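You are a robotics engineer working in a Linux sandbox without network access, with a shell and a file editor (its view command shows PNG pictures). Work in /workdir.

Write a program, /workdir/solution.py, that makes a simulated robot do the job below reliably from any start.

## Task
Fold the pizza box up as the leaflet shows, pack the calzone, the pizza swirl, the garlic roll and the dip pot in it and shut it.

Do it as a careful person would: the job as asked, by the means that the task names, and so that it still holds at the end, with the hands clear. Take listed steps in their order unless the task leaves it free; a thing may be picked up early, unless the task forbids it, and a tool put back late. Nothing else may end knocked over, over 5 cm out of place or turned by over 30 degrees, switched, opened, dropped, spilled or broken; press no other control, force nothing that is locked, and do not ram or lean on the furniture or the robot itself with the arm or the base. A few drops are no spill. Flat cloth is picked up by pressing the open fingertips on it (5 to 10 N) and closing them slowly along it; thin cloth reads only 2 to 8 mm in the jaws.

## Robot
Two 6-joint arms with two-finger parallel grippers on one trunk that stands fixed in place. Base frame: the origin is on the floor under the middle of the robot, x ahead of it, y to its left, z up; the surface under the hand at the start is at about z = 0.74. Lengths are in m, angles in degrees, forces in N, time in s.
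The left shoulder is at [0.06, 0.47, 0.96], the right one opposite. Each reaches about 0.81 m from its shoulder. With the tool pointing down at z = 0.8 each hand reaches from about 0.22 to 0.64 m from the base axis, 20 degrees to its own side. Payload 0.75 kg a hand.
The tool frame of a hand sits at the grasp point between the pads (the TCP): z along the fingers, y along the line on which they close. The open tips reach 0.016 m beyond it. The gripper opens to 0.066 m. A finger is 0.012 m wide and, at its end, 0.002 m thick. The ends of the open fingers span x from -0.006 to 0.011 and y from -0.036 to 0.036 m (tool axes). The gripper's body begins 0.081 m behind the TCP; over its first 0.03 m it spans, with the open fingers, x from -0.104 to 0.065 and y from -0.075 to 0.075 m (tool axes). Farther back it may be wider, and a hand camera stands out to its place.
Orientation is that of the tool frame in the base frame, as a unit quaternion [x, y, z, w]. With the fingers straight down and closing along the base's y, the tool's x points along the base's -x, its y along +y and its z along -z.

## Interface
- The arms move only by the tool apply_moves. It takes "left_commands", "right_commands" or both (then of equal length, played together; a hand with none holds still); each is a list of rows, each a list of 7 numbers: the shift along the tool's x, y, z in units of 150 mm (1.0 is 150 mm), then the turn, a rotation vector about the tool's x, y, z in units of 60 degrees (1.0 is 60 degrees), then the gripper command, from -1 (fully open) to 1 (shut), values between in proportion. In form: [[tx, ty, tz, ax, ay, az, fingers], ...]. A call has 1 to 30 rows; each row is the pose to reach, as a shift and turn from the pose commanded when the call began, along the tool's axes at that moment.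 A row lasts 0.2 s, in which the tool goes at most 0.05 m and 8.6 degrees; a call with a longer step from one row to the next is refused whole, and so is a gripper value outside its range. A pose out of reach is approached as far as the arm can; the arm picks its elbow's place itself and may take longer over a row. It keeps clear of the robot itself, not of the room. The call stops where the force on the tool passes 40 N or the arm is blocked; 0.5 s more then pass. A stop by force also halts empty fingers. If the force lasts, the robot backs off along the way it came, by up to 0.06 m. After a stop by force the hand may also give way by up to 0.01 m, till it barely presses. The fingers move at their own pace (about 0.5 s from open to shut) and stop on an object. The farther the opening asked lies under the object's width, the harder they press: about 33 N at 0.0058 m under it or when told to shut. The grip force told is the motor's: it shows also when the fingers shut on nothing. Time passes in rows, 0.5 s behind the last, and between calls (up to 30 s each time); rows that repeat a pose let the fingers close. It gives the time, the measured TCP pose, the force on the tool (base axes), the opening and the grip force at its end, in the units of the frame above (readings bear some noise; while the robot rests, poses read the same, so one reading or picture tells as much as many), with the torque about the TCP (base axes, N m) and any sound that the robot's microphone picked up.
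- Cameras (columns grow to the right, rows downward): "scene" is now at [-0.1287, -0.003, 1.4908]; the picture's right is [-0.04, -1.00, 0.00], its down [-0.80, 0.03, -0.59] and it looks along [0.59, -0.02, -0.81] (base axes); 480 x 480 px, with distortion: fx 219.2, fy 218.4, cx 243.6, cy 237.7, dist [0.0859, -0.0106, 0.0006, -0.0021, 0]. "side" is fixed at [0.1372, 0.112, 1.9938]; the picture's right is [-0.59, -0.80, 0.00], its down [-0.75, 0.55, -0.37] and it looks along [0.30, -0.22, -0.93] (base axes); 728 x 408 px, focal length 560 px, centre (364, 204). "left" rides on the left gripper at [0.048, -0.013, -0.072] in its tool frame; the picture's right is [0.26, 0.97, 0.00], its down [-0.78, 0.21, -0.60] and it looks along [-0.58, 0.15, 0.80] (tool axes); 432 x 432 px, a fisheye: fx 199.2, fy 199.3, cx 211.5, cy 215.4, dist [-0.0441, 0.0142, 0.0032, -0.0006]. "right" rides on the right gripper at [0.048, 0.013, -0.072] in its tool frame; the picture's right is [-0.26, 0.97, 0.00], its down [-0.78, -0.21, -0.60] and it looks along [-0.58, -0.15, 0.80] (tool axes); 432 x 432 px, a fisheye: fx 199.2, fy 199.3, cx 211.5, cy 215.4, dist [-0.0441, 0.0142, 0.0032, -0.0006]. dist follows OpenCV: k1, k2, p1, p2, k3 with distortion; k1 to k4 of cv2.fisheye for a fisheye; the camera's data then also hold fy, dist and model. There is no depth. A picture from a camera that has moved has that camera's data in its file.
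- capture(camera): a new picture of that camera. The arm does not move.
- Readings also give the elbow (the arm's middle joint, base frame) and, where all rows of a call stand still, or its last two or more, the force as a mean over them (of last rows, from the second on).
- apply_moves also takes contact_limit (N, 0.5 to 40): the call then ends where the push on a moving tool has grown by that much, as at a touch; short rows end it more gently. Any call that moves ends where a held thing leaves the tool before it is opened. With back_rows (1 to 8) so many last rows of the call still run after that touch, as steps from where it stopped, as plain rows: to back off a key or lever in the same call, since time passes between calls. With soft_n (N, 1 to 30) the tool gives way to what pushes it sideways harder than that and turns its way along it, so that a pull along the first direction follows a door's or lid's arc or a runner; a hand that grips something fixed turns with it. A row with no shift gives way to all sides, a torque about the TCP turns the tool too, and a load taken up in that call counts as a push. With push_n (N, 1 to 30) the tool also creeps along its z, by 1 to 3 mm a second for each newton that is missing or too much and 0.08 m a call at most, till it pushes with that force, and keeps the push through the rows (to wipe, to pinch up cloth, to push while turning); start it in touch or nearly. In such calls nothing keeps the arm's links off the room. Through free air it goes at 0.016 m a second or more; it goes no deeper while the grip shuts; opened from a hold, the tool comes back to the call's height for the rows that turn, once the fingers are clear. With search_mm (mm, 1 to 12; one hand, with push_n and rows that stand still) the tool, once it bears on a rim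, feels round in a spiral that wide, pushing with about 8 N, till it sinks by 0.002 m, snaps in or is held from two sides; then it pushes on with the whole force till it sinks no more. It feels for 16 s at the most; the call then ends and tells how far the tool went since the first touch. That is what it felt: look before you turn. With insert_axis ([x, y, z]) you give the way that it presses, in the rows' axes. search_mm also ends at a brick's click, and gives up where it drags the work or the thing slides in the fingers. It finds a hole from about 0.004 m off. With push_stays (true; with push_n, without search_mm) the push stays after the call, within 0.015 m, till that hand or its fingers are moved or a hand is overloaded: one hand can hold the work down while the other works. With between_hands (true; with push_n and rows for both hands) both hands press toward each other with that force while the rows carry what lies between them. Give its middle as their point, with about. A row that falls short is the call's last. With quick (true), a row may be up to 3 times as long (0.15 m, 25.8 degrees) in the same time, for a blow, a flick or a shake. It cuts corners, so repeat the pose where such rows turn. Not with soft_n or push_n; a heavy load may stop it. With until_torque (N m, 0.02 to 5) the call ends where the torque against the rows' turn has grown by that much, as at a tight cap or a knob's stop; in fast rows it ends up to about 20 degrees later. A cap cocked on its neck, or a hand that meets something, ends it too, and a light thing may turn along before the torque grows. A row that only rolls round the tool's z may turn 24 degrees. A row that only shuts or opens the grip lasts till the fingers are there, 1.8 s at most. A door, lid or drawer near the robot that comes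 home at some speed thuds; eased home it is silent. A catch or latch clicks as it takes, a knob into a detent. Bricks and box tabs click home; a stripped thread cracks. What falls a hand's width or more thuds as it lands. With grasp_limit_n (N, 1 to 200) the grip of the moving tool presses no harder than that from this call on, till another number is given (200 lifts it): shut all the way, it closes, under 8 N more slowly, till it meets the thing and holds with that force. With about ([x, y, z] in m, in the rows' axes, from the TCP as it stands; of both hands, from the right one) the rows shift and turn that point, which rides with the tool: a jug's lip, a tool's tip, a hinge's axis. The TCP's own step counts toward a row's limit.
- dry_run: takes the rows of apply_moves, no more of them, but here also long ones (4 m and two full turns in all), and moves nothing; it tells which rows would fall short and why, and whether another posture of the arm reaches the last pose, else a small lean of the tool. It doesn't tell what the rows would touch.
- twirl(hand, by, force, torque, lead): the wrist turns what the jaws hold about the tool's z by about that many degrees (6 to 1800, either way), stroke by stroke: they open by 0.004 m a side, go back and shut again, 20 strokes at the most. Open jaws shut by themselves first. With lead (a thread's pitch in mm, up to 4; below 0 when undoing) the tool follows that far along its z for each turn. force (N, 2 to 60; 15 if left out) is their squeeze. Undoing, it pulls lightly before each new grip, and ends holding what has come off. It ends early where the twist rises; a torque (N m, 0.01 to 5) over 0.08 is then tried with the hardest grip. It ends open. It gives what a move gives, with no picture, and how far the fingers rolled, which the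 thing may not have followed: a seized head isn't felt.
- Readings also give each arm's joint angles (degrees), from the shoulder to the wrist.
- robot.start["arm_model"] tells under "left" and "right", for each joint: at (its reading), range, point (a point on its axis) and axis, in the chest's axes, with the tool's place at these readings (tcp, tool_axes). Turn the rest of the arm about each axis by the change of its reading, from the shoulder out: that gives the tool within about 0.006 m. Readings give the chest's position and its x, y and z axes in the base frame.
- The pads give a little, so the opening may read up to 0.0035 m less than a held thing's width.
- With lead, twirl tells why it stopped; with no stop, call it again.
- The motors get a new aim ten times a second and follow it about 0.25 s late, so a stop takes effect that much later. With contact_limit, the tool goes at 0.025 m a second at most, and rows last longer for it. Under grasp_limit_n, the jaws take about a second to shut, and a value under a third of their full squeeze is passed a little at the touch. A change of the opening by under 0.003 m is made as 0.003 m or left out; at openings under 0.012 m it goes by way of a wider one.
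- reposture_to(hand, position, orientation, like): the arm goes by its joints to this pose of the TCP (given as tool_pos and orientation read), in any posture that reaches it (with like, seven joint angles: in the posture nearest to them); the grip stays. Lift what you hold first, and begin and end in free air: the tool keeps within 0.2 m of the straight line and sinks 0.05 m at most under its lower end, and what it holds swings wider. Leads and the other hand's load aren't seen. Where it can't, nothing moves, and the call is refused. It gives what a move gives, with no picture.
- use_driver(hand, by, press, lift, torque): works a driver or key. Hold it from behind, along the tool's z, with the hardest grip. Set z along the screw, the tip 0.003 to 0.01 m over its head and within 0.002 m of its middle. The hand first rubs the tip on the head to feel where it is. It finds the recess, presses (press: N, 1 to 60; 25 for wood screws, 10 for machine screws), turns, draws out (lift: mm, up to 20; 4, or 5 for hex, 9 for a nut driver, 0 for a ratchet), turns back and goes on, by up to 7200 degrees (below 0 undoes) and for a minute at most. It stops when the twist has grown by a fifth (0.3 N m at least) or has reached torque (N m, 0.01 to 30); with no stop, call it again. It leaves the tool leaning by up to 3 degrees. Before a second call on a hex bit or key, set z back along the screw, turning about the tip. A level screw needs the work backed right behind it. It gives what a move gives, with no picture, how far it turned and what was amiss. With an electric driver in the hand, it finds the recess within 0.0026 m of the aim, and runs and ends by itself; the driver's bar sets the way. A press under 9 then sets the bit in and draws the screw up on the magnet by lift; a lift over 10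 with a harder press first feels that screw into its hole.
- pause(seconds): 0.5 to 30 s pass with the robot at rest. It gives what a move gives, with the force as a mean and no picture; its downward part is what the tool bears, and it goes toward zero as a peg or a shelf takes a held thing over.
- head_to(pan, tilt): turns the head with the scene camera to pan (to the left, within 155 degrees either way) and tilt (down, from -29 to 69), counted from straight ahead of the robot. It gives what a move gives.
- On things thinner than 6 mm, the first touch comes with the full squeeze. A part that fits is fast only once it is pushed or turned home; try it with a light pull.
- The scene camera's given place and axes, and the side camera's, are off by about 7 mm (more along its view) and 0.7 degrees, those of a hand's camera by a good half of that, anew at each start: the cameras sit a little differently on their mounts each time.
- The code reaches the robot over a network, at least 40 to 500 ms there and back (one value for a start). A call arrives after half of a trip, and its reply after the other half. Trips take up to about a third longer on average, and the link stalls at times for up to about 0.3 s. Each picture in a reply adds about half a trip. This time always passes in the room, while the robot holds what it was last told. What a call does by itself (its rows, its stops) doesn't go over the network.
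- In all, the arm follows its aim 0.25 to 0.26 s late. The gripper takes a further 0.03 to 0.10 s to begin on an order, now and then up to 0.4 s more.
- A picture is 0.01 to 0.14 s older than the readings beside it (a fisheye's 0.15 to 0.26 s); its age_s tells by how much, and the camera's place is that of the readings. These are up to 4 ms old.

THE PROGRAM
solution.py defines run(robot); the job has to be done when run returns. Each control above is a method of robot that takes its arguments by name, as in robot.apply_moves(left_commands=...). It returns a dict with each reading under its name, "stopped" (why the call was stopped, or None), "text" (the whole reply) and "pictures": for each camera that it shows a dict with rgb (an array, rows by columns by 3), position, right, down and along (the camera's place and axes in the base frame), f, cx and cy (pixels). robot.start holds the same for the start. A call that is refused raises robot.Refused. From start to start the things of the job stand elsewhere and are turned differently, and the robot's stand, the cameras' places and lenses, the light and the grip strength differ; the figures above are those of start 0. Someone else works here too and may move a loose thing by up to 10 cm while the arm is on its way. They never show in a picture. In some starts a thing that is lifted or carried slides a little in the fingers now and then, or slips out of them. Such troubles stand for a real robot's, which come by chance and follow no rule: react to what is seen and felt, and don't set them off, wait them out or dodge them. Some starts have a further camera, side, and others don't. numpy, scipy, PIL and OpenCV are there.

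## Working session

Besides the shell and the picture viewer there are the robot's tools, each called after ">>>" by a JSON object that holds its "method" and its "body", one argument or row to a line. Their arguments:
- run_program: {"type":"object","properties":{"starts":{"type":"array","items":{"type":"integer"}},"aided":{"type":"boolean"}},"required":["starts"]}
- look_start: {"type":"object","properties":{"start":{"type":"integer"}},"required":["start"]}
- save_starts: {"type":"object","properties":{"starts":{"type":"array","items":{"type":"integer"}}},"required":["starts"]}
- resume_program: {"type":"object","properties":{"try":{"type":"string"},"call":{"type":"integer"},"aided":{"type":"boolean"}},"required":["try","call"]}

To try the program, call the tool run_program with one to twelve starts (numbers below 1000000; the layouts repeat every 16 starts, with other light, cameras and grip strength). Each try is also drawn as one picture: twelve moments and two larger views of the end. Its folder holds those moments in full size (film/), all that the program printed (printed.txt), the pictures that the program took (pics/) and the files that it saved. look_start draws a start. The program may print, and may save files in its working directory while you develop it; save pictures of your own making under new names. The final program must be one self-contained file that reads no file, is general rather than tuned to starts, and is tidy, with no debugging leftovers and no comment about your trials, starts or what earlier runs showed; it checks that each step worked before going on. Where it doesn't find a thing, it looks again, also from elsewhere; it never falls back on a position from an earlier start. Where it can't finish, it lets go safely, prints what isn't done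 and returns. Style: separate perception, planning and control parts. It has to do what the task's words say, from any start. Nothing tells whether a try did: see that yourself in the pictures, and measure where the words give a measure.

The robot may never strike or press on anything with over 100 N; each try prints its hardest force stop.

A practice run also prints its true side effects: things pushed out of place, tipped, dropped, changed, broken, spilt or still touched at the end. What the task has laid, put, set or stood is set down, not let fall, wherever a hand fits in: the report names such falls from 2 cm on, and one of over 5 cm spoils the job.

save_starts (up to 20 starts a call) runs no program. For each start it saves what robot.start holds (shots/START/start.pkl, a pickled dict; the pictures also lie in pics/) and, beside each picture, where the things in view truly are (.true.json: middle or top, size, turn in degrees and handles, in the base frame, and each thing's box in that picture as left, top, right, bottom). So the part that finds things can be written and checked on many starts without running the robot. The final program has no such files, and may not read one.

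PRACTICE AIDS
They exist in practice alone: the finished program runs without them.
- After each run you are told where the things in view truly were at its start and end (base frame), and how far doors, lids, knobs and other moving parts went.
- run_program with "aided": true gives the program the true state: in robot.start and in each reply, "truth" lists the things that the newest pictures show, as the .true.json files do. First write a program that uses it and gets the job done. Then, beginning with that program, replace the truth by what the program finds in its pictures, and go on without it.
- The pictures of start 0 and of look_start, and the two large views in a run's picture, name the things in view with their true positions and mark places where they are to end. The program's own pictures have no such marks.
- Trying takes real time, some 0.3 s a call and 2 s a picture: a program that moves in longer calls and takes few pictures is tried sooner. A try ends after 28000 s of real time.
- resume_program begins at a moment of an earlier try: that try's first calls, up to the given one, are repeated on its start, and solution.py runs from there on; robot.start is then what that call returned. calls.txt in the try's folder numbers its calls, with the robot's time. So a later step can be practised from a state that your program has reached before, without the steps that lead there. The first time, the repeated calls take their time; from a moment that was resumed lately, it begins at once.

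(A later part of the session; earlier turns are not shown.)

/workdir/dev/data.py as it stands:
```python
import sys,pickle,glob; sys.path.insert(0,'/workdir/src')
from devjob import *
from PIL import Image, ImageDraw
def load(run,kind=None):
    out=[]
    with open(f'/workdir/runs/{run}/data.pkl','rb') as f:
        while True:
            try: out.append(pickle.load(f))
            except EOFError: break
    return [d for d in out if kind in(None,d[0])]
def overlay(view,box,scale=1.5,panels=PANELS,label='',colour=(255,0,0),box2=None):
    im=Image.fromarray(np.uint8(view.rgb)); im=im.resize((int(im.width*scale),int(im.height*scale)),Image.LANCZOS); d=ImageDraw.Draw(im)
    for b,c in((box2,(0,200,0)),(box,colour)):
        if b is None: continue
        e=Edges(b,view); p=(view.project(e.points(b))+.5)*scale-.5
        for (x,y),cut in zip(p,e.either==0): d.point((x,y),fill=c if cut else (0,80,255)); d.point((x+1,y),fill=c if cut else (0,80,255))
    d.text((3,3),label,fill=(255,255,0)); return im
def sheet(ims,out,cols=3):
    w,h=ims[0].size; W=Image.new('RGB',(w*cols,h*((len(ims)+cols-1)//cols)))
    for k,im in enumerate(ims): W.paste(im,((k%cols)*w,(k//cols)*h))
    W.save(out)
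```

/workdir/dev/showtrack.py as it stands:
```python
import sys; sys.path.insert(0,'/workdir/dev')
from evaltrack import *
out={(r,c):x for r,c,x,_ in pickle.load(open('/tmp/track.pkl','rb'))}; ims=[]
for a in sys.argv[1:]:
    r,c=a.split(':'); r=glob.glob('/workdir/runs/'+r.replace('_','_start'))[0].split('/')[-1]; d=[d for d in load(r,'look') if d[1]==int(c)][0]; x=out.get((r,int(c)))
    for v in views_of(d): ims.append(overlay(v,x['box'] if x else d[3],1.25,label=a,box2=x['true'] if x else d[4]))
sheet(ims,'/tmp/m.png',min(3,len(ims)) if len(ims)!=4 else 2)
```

```bash
cd /workdir; time python dev/evaltrack.py 066 | cut -c1-200; python dev/showtrack.py 066_10:630 066_2:613
```

```text
066_start0 25 med [-1.47, -2.36, -0.31, 0.96, 242.0] p90 [0.8, 1.5, 0.2] share min 0.83 count min 131
066_start10 67 med [-2.38, -3.37, -0.82, 0.85, 262.0] p90 [3.7, 2.7, 0.8] share min 0.72 count min 124
   284 2 [-4.  -4.1] yaw -0.9 near side 21/9 sup 585 0.91 m 219/226
   584 1 [ 2.7 -3. ] yaw -0.1  sup 279 0.87 m 84/84
   630 1 [-1.1  3.3] yaw -1.2 near front ear 95/-9 sup 144 0.83 m 43/47
   696 1 [-9.6 -2.4] yaw -1.9  sup 288 0.83 m 72/63
   735 2 [-2.5 -1.3] yaw -0.2 front wall 30/40 curl 15/1 sup 833 0.81 m 168/191
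   756 1 [-8.5 -2.2] yaw -1.4  sup 278 0.82 m 73/50
   770 1 [-0.7  1. ] yaw -0.4  sup 377 0.73 m 100/100
   796 2 [-2.2 -0.6] yaw -0.4 front wall 27/37 curl 15/1 sup 849 0.80 m 178/192
   811 1 [0.1 1.9] yaw -0.9  sup 362 0.75 m 100/100
   853 1 [1.1 0.9] yaw -1.0  sup 333 0.82 m 83/83
   938 None
   945 None
   952 None
066_start13 47 med [-1.53, 0.35, 0.04, 0.96, 158.0] p90 [0.7, 1.4, 0.2] share min 0.84 count min 136
066_start14 45 med [-0.88, -6.86, -0.89, 0.98, 197.0] p90 [1.2, 1.3, 0.2] share min 0.65 count min 132
   638 2 [-0.9 -7.1] yaw -1.0 far side 27/60 sup 387 0.65 m 95/77
   641 None
   648 None
066_start2 46 med [-3.48, 0.72, 0.13, 0.97, 257.0] p90 [1.0, 1.5, 0.4] share min 0.71 count min 131
   613 None
   633 2 [-4.2 -0.8] yaw 0.2 near side 87/20 sup 711 0.82 m 138/214
066_start4 47 med [3.05, 0.43, 0.03, 0.98, 189.0] p90 [0.7, 0.6, 0.3] share min 0.93 count min 133
066_start5 29 med [4.75, 5.17, 0.81, 0.97, 243.0] p90 [1.1, 2.0, 0.4] share min 0.86 count min 148
   403 1 [6.4 9.5] yaw 0.8  sup 161 0.86 m 57/37
066_start8 44 med [-2.83, 1.52, 0.1, 0.98, 167.0] p90 [0.7, 0.8, 0.2] share min 0.84 count min 130
350 bad 13 {'side': [-2, 2, 9], 'ear': [-1, 1, 7], 'wing': [-1, 0, 5], 'wall': [-10, -10, 2], 'curl': [3, 13, 14]} t 0.3
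real	0m58.029s
user	1m52.046s
sys	0m1.375s
```

View /tmp/m.png

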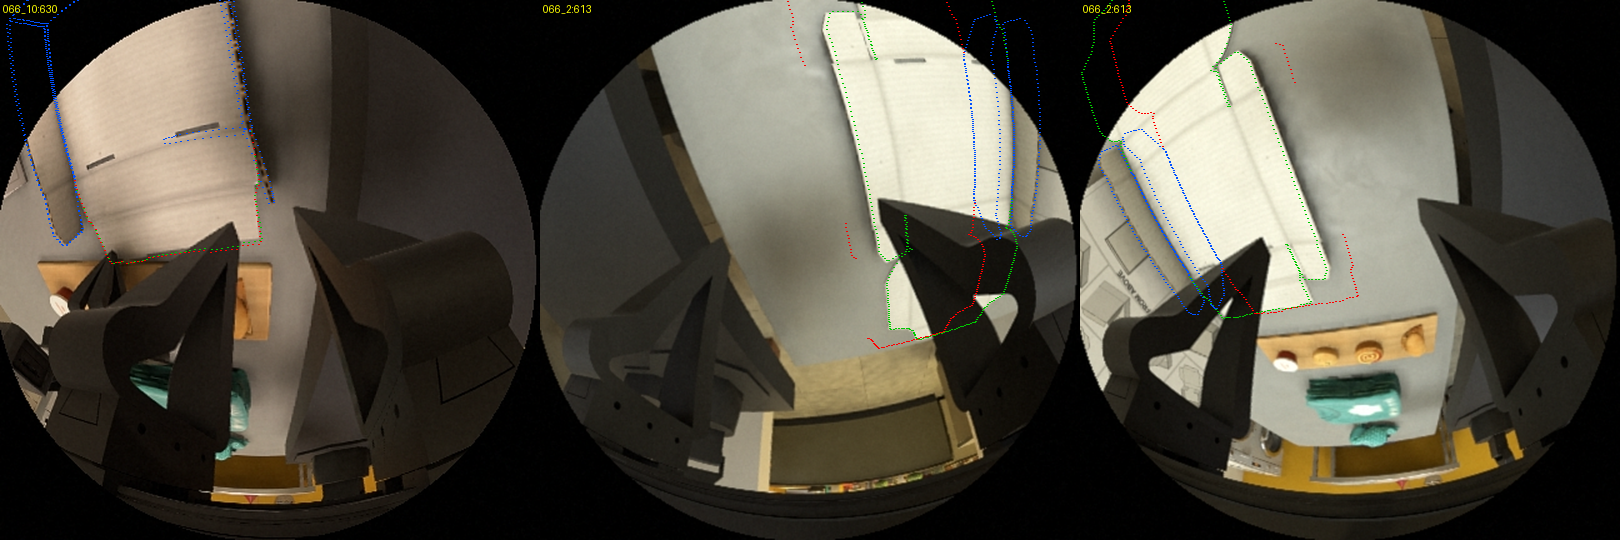

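```bash
cd /workdir; wc -l src/*.py; ls runs | tail -20; cat src/job.py
```

```text
    13 src/aided.py
   111 src/box.py
    79 src/calib.py
   236 src/control.py
    64 src/devjob.py
    15 src/exp.py
    38 src/exp2.py
   116 src/food.py
   140 src/geometry.py
    39 src/harness.py
   640 src/job.py
   550 src/plans.py
   108 src/room.py
   297 src/vision.py
  2446 total
065_start34
065_start37
065_start38
065_start40
065_start42
065_start45
065_start46
065_start47
066_start0
066_start10
066_start13
066_start14
066_start2
066_start4
066_start5
066_start8
067_start0
068_start0
069_start0
070_start0
from control import *

# ---------------------------------------------------------------------------
# Control: moving about, looking, and shifting the box
# ---------------------------------------------------------------------------


class Workplace:
    """The two arms, what is known of the room and the box, and the moves that every step needs."""

    def __init__(self, robot):
        self.robot = robot
        self.arms = self.left, self.right = Arm(robot, "left"), Arm(robot, "right")
        self.box = self.room = self.planner = self.eye = None
        self.food = {}

    def parking(self, arm):
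        return Aim.tip_at(np.array([330, 490 * np.sign(arm.shoulder[1]), TABLE + 280]), DOWN, OPEN)

    def scene(self):
        picture = self.robot.capture(camera="scene")["pictures"]["scene"]
        return View(picture, self.eye or stated_frame(picture))

    def discover(self):
        """Find the blank and the room with the scene camera."""
        for pan, tilt in ((-12, 54), (0, 48), (-25, 58)):
            self.robot.head_to(pan=pan, tilt=tilt)
            self.eye = None
            view = self.scene()
            self.box = find_blank(view)
            count, share = support(self.box, [view])
            if count > 150 and share > 0.6:
                self.room = survey(view, self.box)
                self.planner = Planner(self.room, [arm.shoulder for arm in self.arms])
                return view
        raise Failure("the flat box is not in sight")

    def prepare(self):
        """Survey the table, and calibrate the arms and the cameras on the flat blank."""
        for arm in self.arms:
            self.park(arm)
        for _ in range(3):
            self.discover()
            shots = []
            for arm in self.arms:
                shots.append([])
                for aim in calibration_poses(arm, self.box, self.room):
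                    self.travel(arm, aim)
                    arm.learn()
                    shots[-1].append(arm.shoot())
                self.park(arm)
            view = self.scene()
            if norm(find_blank(view).place - self.box.place) > 4:
                continue
            fits, blank, agreeing = calibrate(shots, self.box)
            if agreeing >= 0.7:
                for arm, fit in zip(self.arms, fits):
                    arm.calibrate(*fit)
                view.frame = blank.frame @ self.box.frame.inverse() @ view.frame
                resect(view, blank, [10] * 3 + [0.7] * 3)
                self.box, self.eye = blank, view.frame
                self.room = self.planner.room = survey(view, blank)
                return
        raise Failure("the cameras' pictures of the blank do not agree")

    def travel(self, arm, aim):
        """Fly to an aim, by way of higher points where the direct way is not clear."""
        def raised(end, height):
            return end.shifted(Z * max(0, TABLE + height - end.frame.p[2])).opened(aim.width)

        needed, best = min(25, self.planner.headroom([arm.aim, aim], self.box).min() - 5), (-np.inf, None)
        routes = [[]] + [[raised(arm.aim, height), raised(aim, height)] for height in (140, 210, 290)]
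        for route in routes + [[route[0], self.parking(arm).opened(aim.width), route[1]] for route in routes[1:]]:
            path, angles = [], [arm.wanted]
            for point in route + [aim]:
                leg = arm.flight(point, angles[-1])
                if leg is None:
                    break
                path, angles = path + leg[0], angles + leg[1]
            else:
                best = max(best, (self.planner.headroom(path, self.box).min(), (path, angles[1:])), key=lambda way: way[0])
                if best[0] >= needed:
                    break
        if best[0] < min(needed, 0):
            raise Failure(f"the {arm.name} arm has no clear way to {np.round(aim.frame.p)}")
        arm.play(*best[1], 0)
        arm.realign()

    def park(self, arm):
        if self.planner is None:
            arm.fly(self.parking(arm))
        elif norm(arm.aim.frame.p - self.parking(arm).frame.p) > 30:
            self.travel(arm, self.parking(arm))

    def withdraw(self, arm):
        """Let go of whatever the hand holds or presses, and back out along the fingers."""
        arm.engaged = False
        if norm(arm.aim.frame.p - self.parking(arm).frame.p) < 30:
            return
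        arm.restart(arm.aim.width, arm.commanded)
        with suppress(Failure):
            arm.move(arm.aim.opened(min(OPEN, arm.width + 16) if arm.width > 1 else 0), hold=3)
        for way in ([arm.aim.backed(30), arm.aim.backed(60).shifted(Z * 30)], [arm.aim.shifted(Z * 70)]):
            with suppress(Failure):
                return arm.move(*way)

    def clear(self):
        """Both hands off the work and out of the scene camera's way."""
        for arm in self.arms:
            self.withdraw(arm)
        for arm in self.arms:
            with suppress(Failure):
                self.park(arm)

    def look(self, views):
        """Update the box from pictures; where it is not in them, find it from the head and fail."""
        found = track(self.box, views) or track(self.box, views, wide=True)
        if found is None:
            self.clear()
            self.box = track(replace(self.box, unsure={}), [self.scene()], wide=True) or self.box
            raise Failure("the box is not where it was")
        self.box = found

    def make_way(self, arm):
        for other in self.arms:
            if other is not arm and not other.engaged:
                self.park(other)

    def inspect(self, name):
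        """See from above how far a crease is folded, if that is not known."""
        if name in self.box.unsure:
            self.make_way(self.right)
            views = []
            for aim in overviews(self.right, self.box, name):
                self.travel(self.right, aim)
                views.append(self.right.view())
            self.look(views)

    def approach(self, arm, kind, name=None, work=None, hover=lambda plan: plan.hover()):
        """Get the box to a place that suits a manoeuvre and the hand over it; the manoeuvre, from a fresh look."""
        work = [(kind, name)] if work is None else work
        for _ in range(5):
            self.station(work)
            self.make_way(arm)
            self.travel(arm, hover(self.planner.manoeuvre(kind, name, self.box)))
            arm.learn()
            before = self.box
            self.look([arm.view()])
            if norm((self.box.place - before.place) * [1, 1, 3]) < 45 and self.better_place(work) is None:
                return self.planner.manoeuvre(kind, name, self.box)
        raise Failure("the box does not stay where it is needed")

    def handles(self):
        return [name for name in ("near side", "far side") if self.box.angles[name] > 65]

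    def better_place(self, work, held=False):
        """The box at a place that suits the work clearly better than its own, if that leaves little margin."""
        margin = self.planner.rate(work, self.box, self.box.place[None])[0] if work else np.inf
        if margin < (Planner.AMPLE if held else 12):
            goal, best = self.planner.best_place(work, self.box, held or bool(self.handles()))
            if best > margin + (3 if held else 7):
                return goal
        return None

    def station(self, work):
        """Move the box if the work cannot well be done where it is."""
        goal = self.better_place(work)
        if goal is None:
            return
        self.unhold()
        ends = np.array([self.box.place, goal.place])
        margins = {name: self.planner.margins(Straddle, name, self.box, ends).min(1).max() for name in self.handles()}
        if max(margins.values(), default=-np.inf) > -10:
            self.carry(self.approach(self.right, Straddle, max(margins, key=margins.get), work=[]), goal)
            self.right.move(self.right.aim.shifted(-Z * 3))
            self.unpinch()
        else:
            self.slide(self.approach(self.right, Slide, work=[]), goal.frame.p)

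    def carry(self, grip, goal):
        """Take the box by a side and draw it to a place."""
        self.pinch(grip, 20, 0)
        self.right.reach(self.right.aim.shifted(Z * 3), type(grip)(goal, grip.option, grip.name).gripping(90, 20).shifted(Z * 3))
        self.box = goal

    def slide(self, plan, goal):
        """Drag the box to a point, going on by as much as the hand stays behind."""
        arm, shift, press = self.right, goal - plan.box.frame.p, -Z * 14
        arm.reach(plan.aim().shifted(Z * 8))
        arm.move(plan.aim(), plan.aim().pushing(press), step=3, hold=3)
        start, lead = arm.tip(), np.zeros(3)
        for _ in range(3):
            arm.move(plan.aim().shifted(shift + lead).pushing(press), step=8, hold=2)
            lead += (start + shift - arm.tip()) * [1, 1, 0]
        there = plan.aim().shifted((arm.tip() - start) * [1, 1, 0])
        self.box = self.box.at(self.box.place + (arm.tip() - start) * [1, 1, 0])
        arm.move(there.pushing(press), there, there.shifted(Z * 5), there.shifted(Z * 100))

    def pinch(self, grip, depth, lean):
        """Take a raised flap between the right hand's fingers, bringing it in line with them."""
        arm, angle, radius = self.right, self.box.angles[grip.name], grip.length - depth

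        def around(angle, play):
            return grip.on_flap(angle, radius, lean, CARD + depth * sin(abs(90 + lean - angle)) + play, -1)

        wide = around(angle, 20)
        wide = wide.shifted(-10 * grip.outer * wide.frame.R[:, 1])
        arm.reach(wide.backed(depth + 15))
        arm.reach(wide, step=12)
        arm.move(*[around(a, 4) for a in np.linspace(angle, 90 + lean, 5)], around(90 + lean, 0).opened(0),
                 hold=4, grasp_limit_n=200)
        if arm.sensed("finger_force") < 15:
            arm.grip(14, 3)
            arm.grip(0, 5)
        self.check_pinch()
        arm.engaged = True

    def check_pinch(self):
        if not 0.8 < self.right.width < 7:
            raise Failure("the right hand does not hold the card")

    def unpinch(self):
        self.right.move(self.right.aim.opened(24), hold=4)
        self.right.move(self.right.aim.backed(60))
        self.right.engaged = False

    def hold(self, aim, press):
        """Keep the box in place with the left hand's shut fingers."""
        self.travel(self.left, aim.shifted(Z * 80))
        self.left.reach(aim.shifted(Z * 8))
        self.left.move(aim, aim.pushing(-Z * press), step=3, hold=2)
        self.left.engaged = True

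    def unhold(self):
        if self.left.engaged:
            self.left.move(self.left.aim.shifted(Z * 3), self.left.aim.shifted(Z * 80))
            self.left.engaged = False


# ---------------------------------------------------------------------------
# Control: the steps of the job
# ---------------------------------------------------------------------------

EARS = ("near back ear", "far back ear", "near front ear", "far front ear")
FRONT = {"front wall": (0, 99), "curl": (0, 96)}
LID = {"back wall": (0, 96), "lid": (0, 96), "flap": (20, 120)}


class Job(Workplace):
    """Each step looks at what is there, does what is still missing and looks again."""

    def lever(self, plan):
        """With the inner fingertip as the pivot, draw the flap's edge up on the outer one.

        A flat flap needs a firm grip at first; it eases off as the hand leans, so that the pivot does not slide.
        """
        arm, angle = self.right, self.box.angles[plan.name]
        self.box, flat = self.box.loosened({plan.name: (max(angle - 9, 0), min(angle + 54, 100))}), angle < 12
        reach = plan.length * cos(angle) + CARD / 2 * sin(angle)
        inside = min(20, OPEN - 3.5 - reach)
        width, floor = min(reach + inside + 5, OPEN), reach - 8 if angle < 24 else 14
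        lean, grip, press, share = (-atan2(CARD, width), 16, 24, 0.3) if flat else (-1.5, 9, 21, 0)
        arm.reach(plan.standing(inside, lean, width, 12 + plan.length * sin(angle)))
        arm.reach(plan.standing(inside, lean, width, 6), step=10)
        arm.move(plan.standing(inside, lean, width), plan.standing(inside, lean, width, -1, -Z * press, share), step=3, hold=3)
        force = -Z * press * np.clip((press + 4) / max(arm.force[2], 1), 0.9, 1.6)
        arm.move(replace(plan.standing(inside, lean, width, -1, force, share), width=floor), hold=5, grasp_limit_n=min(grip, 12))
        inside, width = min(inside, -plan.crease.inverse()(arm.tip(-plan.outer))[0]), arm.width
        with suppress(Failure):
            for lean in plan.LEANS:
                arm.move(replace(plan.standing(inside, lean, width, -1, force), width=floor), swing=1.5 if flat else 2.5,
                         hold=0, grasp_limit_n=min(grip, float(np.interp(lean, [0, 4, 10, 24, 30], [12, 16, 16, 8, 7]))))
                wanted = (plan.crease.R[:, 0] * 0.5 + Z) * min(press, 36 - 0.6 * lean)
                force += np.clip([0.6, 0.6, 1.2] * (arm.force - wanted), -10, 10)
                inside, width = inside - (width - arm.width) / 2, arm.width
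                if width < floor + 1:
                    break
            else:
                arm.wait(3)
        inside, width = inside + 4, min(OPEN, max(width + 12, 40))
        with suppress(Failure):
            arm.move(plan.standing(inside - 4, lean, arm.width, 0.5), plan.standing(inside, lean, width, 2), hold=2)
        arm.move(plan.standing(inside, lean, width, 10), plan.standing(inside, lean / 2, width, 22 + plan.length), hold=0)

    def overfold(self, name, seconds):
        arm = self.right
        self.approach(arm, Straddle, name, [])
        goal = self.better_place([(Overfold, name)], held=True) or self.box
        plan = self.planner.manoeuvre(Overfold, name, goal)
        grip = Overfold(self.box, plan.option, name)
        self.travel(arm, grip.hover())
        end = name.split()[0]
        nearby = {f"{end} front ear": (-60, 15), f"{end} back ear": (-60, 15), f"{end} wing": (0, 21)}
        self.box = self.box.loosened({name: (40, 106)} | (nearby if name.endswith("side") else {}))
        self.pinch(grip, plan.DEPTH, -8)
        arm.move(plan.gripping(85, plan.DEPTH))
        self.box = self.box.at(goal.place)
        self.check_pinch()
        arm.move(*plan.way())
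        arm.wait(seconds)
        arm.move(*plan.way()[::-1])
        self.box = self.box.folded(**{name: 88}).loosened({name: (61, 106)})
< truncated lines 339-365 >
...elf.left.engaged or norm(anchor.frame.p - self.left.aim.frame.p) > 25:
                self.unhold()
                self.hold(self.approach(self.left, Ear, name, work=work, hover=lambda plan: plan.hold().shifted(Z * 90)).hold(), 10)
            self.box = self.box.loosened({name: (-60, 111)})
            plan = self.approach(arm, Ear, name, [], lambda plan: self.ear_hover(plan, self.ear_roll(plan)))
            start, roll = self.box.angles[name], self.ear_roll(plan)
            if start >= enough:
                return
            twist, flip = roll % 180, roll - roll % 180
            self.travel(arm, self.ear_hover(plan, roll))
            arm.reach(plan.aim(start, 24, roll).shifted(Z * 24))
            arm.reach(plan.aim(start, 24, roll), step=12)
            arm.move(*[plan.aim(start + twist * s, 24 - 16 * s, roll - twist * s) for s in (0.25, 0.5, 0.75, 1)],
                     plan.aim(start + twist, 0, flip), hold=4, grasp_limit_n=200)
            self.check_pinch()
            arm.move(*[plan.aim(a, 0, flip, 2) for a in np.linspace(start + twist, plan.goal, 28)[1:]], swing=8)
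            arm.wait(4)
            arm.move(*[plan.aim(a, 0, flip) for a in np.linspace(plan.goal, 84, 12)[1:]], swing=8)
            self.box = self.box.folded(**{name: 84})
            self.unpinch()
        raise Failure(f"the {name} does not stay turned in")

    def ear_hover(self, plan, roll):
        return plan.aim(self.box.angles[plan.name], 24, roll).shifted(Z * 85)

    def ear_roll(self, plan):
        """The way round, and the twist at the start, with which the wrist can follow an ear all the way."""
        arm, start = self.right, self.box.angles[plan.name]
        for roll in (0, 180, 15, 195, 30, 210):
            q = arm.posture(plan.aim(start, 0, roll).frame)
            way = [plan.aim(a, 0, roll - roll % 180) for a in np.arange(start + roll % 180, plan.goal + 5, 10)]
            if q is not None and abs(q[5]) < 172 and arm.solve(way, q):
                return roll
        raise Failure(f"the wrist cannot follow the {plan.name}")

    def front_closed(self):
        return self.box.angles["front wall"] > 80 and self.box.angle("curl") > 80

    def scoop(self, plan, held):
        """Crease the front wall, so that it stays off the table."""
        left, right = self.arms
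        right.move(held.shifted(Z * plan.LIFT), step=12)
        self.check_pinch()
        before, under, onward = plan.way()
        left.reach(before.shifted(Z * 70), before, step=20)
        left.move(under, step=10)
        right.move(held, held.pushing(-Z * 8), step=10, hold=2)
        left.move(onward, step=8)
        self.push_front(plan, 50, 42)
        left.wait(6)
        left.move(plan.behind(65), plan.behind(40), plan.behind(40).backed(80), step=15)

    def push_front(self, plan, start, tilt):
        for wall in np.linspace(start, 90, 4):
            self.left.move(plan.behind(wall, tilt), step=6)
            self.left.settle(1, 2.5)

    def roll_over(self, plan):
        """Roll the inner wall over the ears and squeeze it up to the front wall."""
        arm, angles = self.left, self.box.angles
        keys, wall, curl = plan.KEYS, angles["front wall"], angles["wall top"] + angles["inner wall"]
        if curl > 55:
            self.travel(arm, plan.behind(wall - 10, 48).backed(70))
            arm.reach(plan.behind(wall - 10, 48).backed(20))
            self.push_front(plan, wall - 10, 48)
            keys = [key for key in keys if key[1] >= np.clip(curl - 15, 70, 140)]
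        else:
            arm.reach(plan.entry().shifted(Z * 70), plan.entry())
        for key in keys:
            arm.move(plan.aim(*key), step=6, swing=3, grasp_limit_n=200)
            arm.settle(1, 2.5)
        self.squeeze(arm, Seat(self.box, 0))

    def squeeze(self, arm, plan):
        """Close the inner wall up, then draw it down and ease the grip, so that the tabs sink into their slots."""
        self.box = self.box.loosened(FRONT)
        arm.move(plan.around(35), step=5)
        arm.settle(3, 2.5)
        shut = plan.around(9).opened(0)
        arm.move(plan.around(22), shut.pushing(-Z * 4), step=3, hold=8, grasp_limit_n=200)
        for _ in range(4):
            if arm.width > 9.5:
                arm.wait(5)
        arm.move(shut.shifted(-Z * 2).pushing(-Z * 16), hold=15)
        arm.move(shut.shifted(-Z * 2).pushing(-Z * 8), hold=20, grasp_limit_n=8)
        if arm.width < 13:
            self.box = self.box.folded(front_wall=90, wall_top=78, inner_wall=101, **{ear: 90 for ear in EARS[2:]})
        arm.move(shut.opened(30 if self.front_closed() else OPEN), hold=4, grasp_limit_n=200)
        arm.move(arm.aim.shifted(Z * 100))

    def seat_tabs(self, plan):
        """Press on the rolled wall, harder and harder, until both tabs have clicked; failing that, squeeze it again."""
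        arm, seat = self.right, plan.on_top()
        self.travel(arm, seat.shifted(Z * 60))
        arm.reach(seat.shifted(Z * 7))
        for press in (10, 16, 22, 28):
            if not self.tabs_home() and norm(arm.force) < 26 and arm.tip()[2] > TABLE + 42:
                arm.move(seat.pushing(-Z * press), step=4, hold=4)
        arm.move(seat, seat.shifted(Z * 60), step=15)
        if not self.tabs_home():
            self.travel(arm, plan.around(35, 100).shifted(self.box.frame.R[:, 1] * 8))
            arm.reach(plan.around(35, 60).shifted(self.box.frame.R[:, 1] * 8))
            arm.move(plan.around(35, 30).shifted(self.box.frame.R[:, 1] * 8), step=10)
            self.squeeze(arm, plan)

    def tabs_home(self):
        return self.left.clicks + self.right.clicks >= 2

    def fold_front(self):
        """Raise the front wall, roll the inner wall over the ears and press its tabs home."""
        left, right = self.arms
        self.unhold()
        for _ in range(9):
            if self.tabs_home():
                self.box = self.box.folded(front_wall=90, wall_top=82, inner_wall=97)
                return
            self.inspect("front wall")
            if self.front_closed():
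                self.seat_tabs(self.approach(right, Seat))
                continue
            grip = self.approach(right, Handle, "near side")
            kind = Scoop if self.box.angles["front wall"] < 33 else RollOver
            self.carry(grip, self.better_place([(kind, None)], held=True) or self.box)
            held = Handle(self.box).held()
            right.move(held, held.pushing(-Z * 8), hold=2)
            self.check_pinch()
            plan = self.approach(left, kind, work=[])
            self.box = self.box.loosened(FRONT)
            if kind is Scoop:
                self.scoop(plan, held)
            else:
                self.roll_over(plan)
            self.unpinch()
        raise Failure("the front wall's tabs do not click home")

    def lift_lid(self):
        """Crease the back wall, the lid and the flap, and leave the lid standing open."""
        arm, work = self.right, [(LidLift, None)]
        self.prise("flap")
        plan = self.approach(self.left, LidLift, work=work, hover=lambda plan: plan.hold().shifted(Z * 120))
        self.hold(plan.hold(), 12)
        self.approach(arm, Straddle, "flap", [])
        plan = LidLift(self.box, 0)
        self.pinch(Straddle(self.box, 0, "flap"), plan.DEPTH, -15)
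        self.box = self.box.loosened(LID)
        for before, key in zip(plan.KEYS, plan.KEYS[1:]):
            arm.move(*[plan.aim(*step) for step in np.linspace(before, key, 9)[1:]])
            self.check_pinch()
            if key in plan.DWELL:
                arm.wait(10)
        self.box = self.box.folded(back_wall=42, lid=14, flap=74, **{ear: 90 for ear in EARS[:2]})
        self.box = self.box.loosened({"back wall": (21, 66), "lid": (3, 39), "flap": (56, 98)})
        self.unpinch()
        self.unhold()
        self.park(arm)

    def see_food(self, view, middle, reach):
        """Update where the food lies; the pieces that the view shows."""
        seen = find_foods(view, self.room, middle, reach, self.food)
        self.food |= seen
        return seen

    def seek(self, food):
        """Look for a piece of food from above the board, the box and the table round them."""
        board, box = self.room.board_frame, self.box.frame
        for point in (board([-60, 0, 0]), board([70, 0, 0]), (board.p + box.p) / 2, box([0, 40, 0]),
                      board([-150, 0, 0]), board([170, 0, 0]), board([0, 90, 0]), board([100, -130, 0])):
            self.travel(self.left, lookout(self.left, point))
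            if food in self.see_food(self.left.view(), point, 190):
                return
        raise Failure(f"the {food} is not in sight")

    def in_box(self, food):
        return np.abs(self.box.frame.inverse()(self.food[food].p)[:2]).max() < 80

    def go_over(self, food):
        """Bring the left hand over a piece of food that is seen to stay where it is; the way to take it."""
        for _ in range(6):
            if food not in self.food:
                self.seek(food)
            before = self.food[food]
            self.travel(self.left, self.planner.picking(food, self.food, self.box).hover())
            self.left.learn()
            if food not in self.see_food(self.left.view(), before.p, 130):
                self.seek(food)
            if norm(self.food[food].p - before.p) < 15:
                plan = self.planner.picking(food, self.food, self.box)
                self.travel(self.left, plan.hover())
                return plan
        raise Failure(f"the {food} does not stay where it is seen")

    def carry_food(self, plan, goal):
        """Take a piece of food to a goal, or else put it back; whether it was in the fingers all the way."""
        arm = self.left
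        arm.reach(plan.aim().backed(35))
        arm.reach(plan.aim(), step=12)
        arm.grip(0, 9, grasp_limit_n=4)
        if not self.loaded():
            return self.release()
        try:
            arm.move(plan.aim().shifted(Z * (TABLE + 67 - plan.place.p[2])).opened(0), step=15)
            return self.set_down(goal)
        except Failure:
            self.set_down(plan.aim())
            raise

    def loaded(self):
        return self.left.width > 25

    def set_down(self, goal):
        arm = self.left
        if self.loaded():
            self.travel(arm, goal.shifted(Z * 63).opened(0))
        if self.loaded():
            arm.reach(goal.shifted(Z * 11).opened(0), step=15)
            arm.reach(goal.opened(0), step=6)
        return self.release()

    def release(self):
        """Open the left hand a little and raise it; whether it held anything."""
        arm, held = self.left, self.loaded()
        arm.grip(min(arm.width + 11, OPEN) if held else 50)
        arm.move(arm.aim.shifted(Z * 25), arm.aim.shifted(Z * 80), step=15)
        return held

    def pack(self, food):
        """Bring a piece of food to its slot; one that lies off its slot in the box is moved if the fingers fit round it."""
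        for attempt in range(6):
            slots = self.approach(self.left, Packing, work=[(Packing, None), (Closing, None)])
            self.see_food(self.left.view(), self.box.frame.p, 110)
            if food not in self.food:
                self.seek(food)
            if self.in_box(food) and (attempt > 3 or norm(self.food[food].p - slots.slot(food).p) < 22
                                      or self.planner.picking(food, self.food, self.box).margin < 0):
                return
            plan = self.go_over(food)
            del self.food[food]
            if self.carry_food(plan, slots.aim(food, plan.hold)):
                self.food[food] = slots.slot(food)
        raise Failure(f"the {food} does not get into the box")

    def shut(self):
        left, right = self.arms
        plan = self.approach(left, Closing)
        wall, lid = self.box.angles["back wall"], self.box.angles["lid"]
        forward = self.box.frame.R[:, 1]
        self.hold(plan.hold(), 12)
        way = [plan.on_lid(angle, lid) for angle in np.linspace(wall, 90, 9)]
        self.travel(right, way[0].shifted(-forward * 70 + Z * 40))
        right.reach(way[0].shifted(-forward * 40))
        right.move(*way, *[plan.on_lid(90, angle) for angle in np.linspace(lid, 45, 5)[1:]])
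        left.move(left.aim.shifted(Z * 4), left.aim.shifted(forward * 60 + Z * 60))
        left.engaged = False
        right.move(*[plan.on_lid(90, angle) for angle in (52, 60, 68)])
        right.rest()
        self.box = self.box.folded(back_wall=90, lid=67).loosened({"lid": (55, 79), "flap": (53, 98)})
        left.reach(plan.corner(69, 74, 8, 62).shifted(forward * 40 + Z * 70))
        self.look([left.view()])
        plan = Closing(self.box, 0)
        corner = plan.corner(self.box.angles["lid"] + 2, 74, 8, 62)
        left.reach(corner.shifted(forward * 3 + Z * 15))
        left.reach(corner, step=6)
        left.rest()
        right.move(right.aim.shifted(Z * 10 - forward * 10), plan.backstop(30, 40), plan.backstop(20))
        right.reach(plan.backstop(1), step=10)
        right.rest()
        for key in plan.TUCK:
            left.reach(plan.corner(*key), step=4, swing=3, hold=2)
        left.move(plan.corner(83, 90, 10, 45), plan.corner(84, 90, 8, 62), step=4, swing=3, hold=2)
        left.reach(plan.corner(90, 90, 8, 62), step=6, swing=3, hold=3)
        right.move(plan.backstop(25), plan.backstop(25, 100))
        left.move(left.aim.shifted(Z * 100))
        self.box = self.box.folded(lid=90, flap=88).loosened({"lid": (50, 98)})
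        self.look([left.view()])
        if self.box.angles["lid"] < 85:
            raise Failure("the lid does not stay shut")

    def steps(self):
        yield "survey the table", self.prepare
        for name in ("far side", "near side"):
            yield f"fold up the {name}", partial(self.fold_up, name)
        for name in EARS:
            yield f"turn in the {name}", partial(self.turn_ear, name)
        yield "lock the front wall", self.fold_front
        for name in ("far wing", "near wing"):
            yield f"fold the {name}", partial(self.fold_up, name)
        yield "raise the lid", self.lift_lid
        for food in Packing.SLOTS:
            yield f"pack the {food}", partial(self.pack, food)
        yield "shut the lid", self.shut

    def attempt(self, step, tries=4):
        """Do a step, clearing the hands and starting it again where it fails; the last trouble, or None."""
        for _ in range(tries):
            try:
                return step()
            except (Failure, self.robot.Refused) as error:
                trouble = error
            self.clear()
        return trouble


def run(robot):
    job = Job(robot)
    steps = list(job.steps())
    for number, (_, step) in enumerate(steps):
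        trouble = job.attempt(step)
        if trouble:
            print(f"Stopped because {trouble}. Not done: {', '.join(label for label, _ in steps[number:])}.")
            return
    job.clear()
    print("The box is folded, packed and shut.")
```

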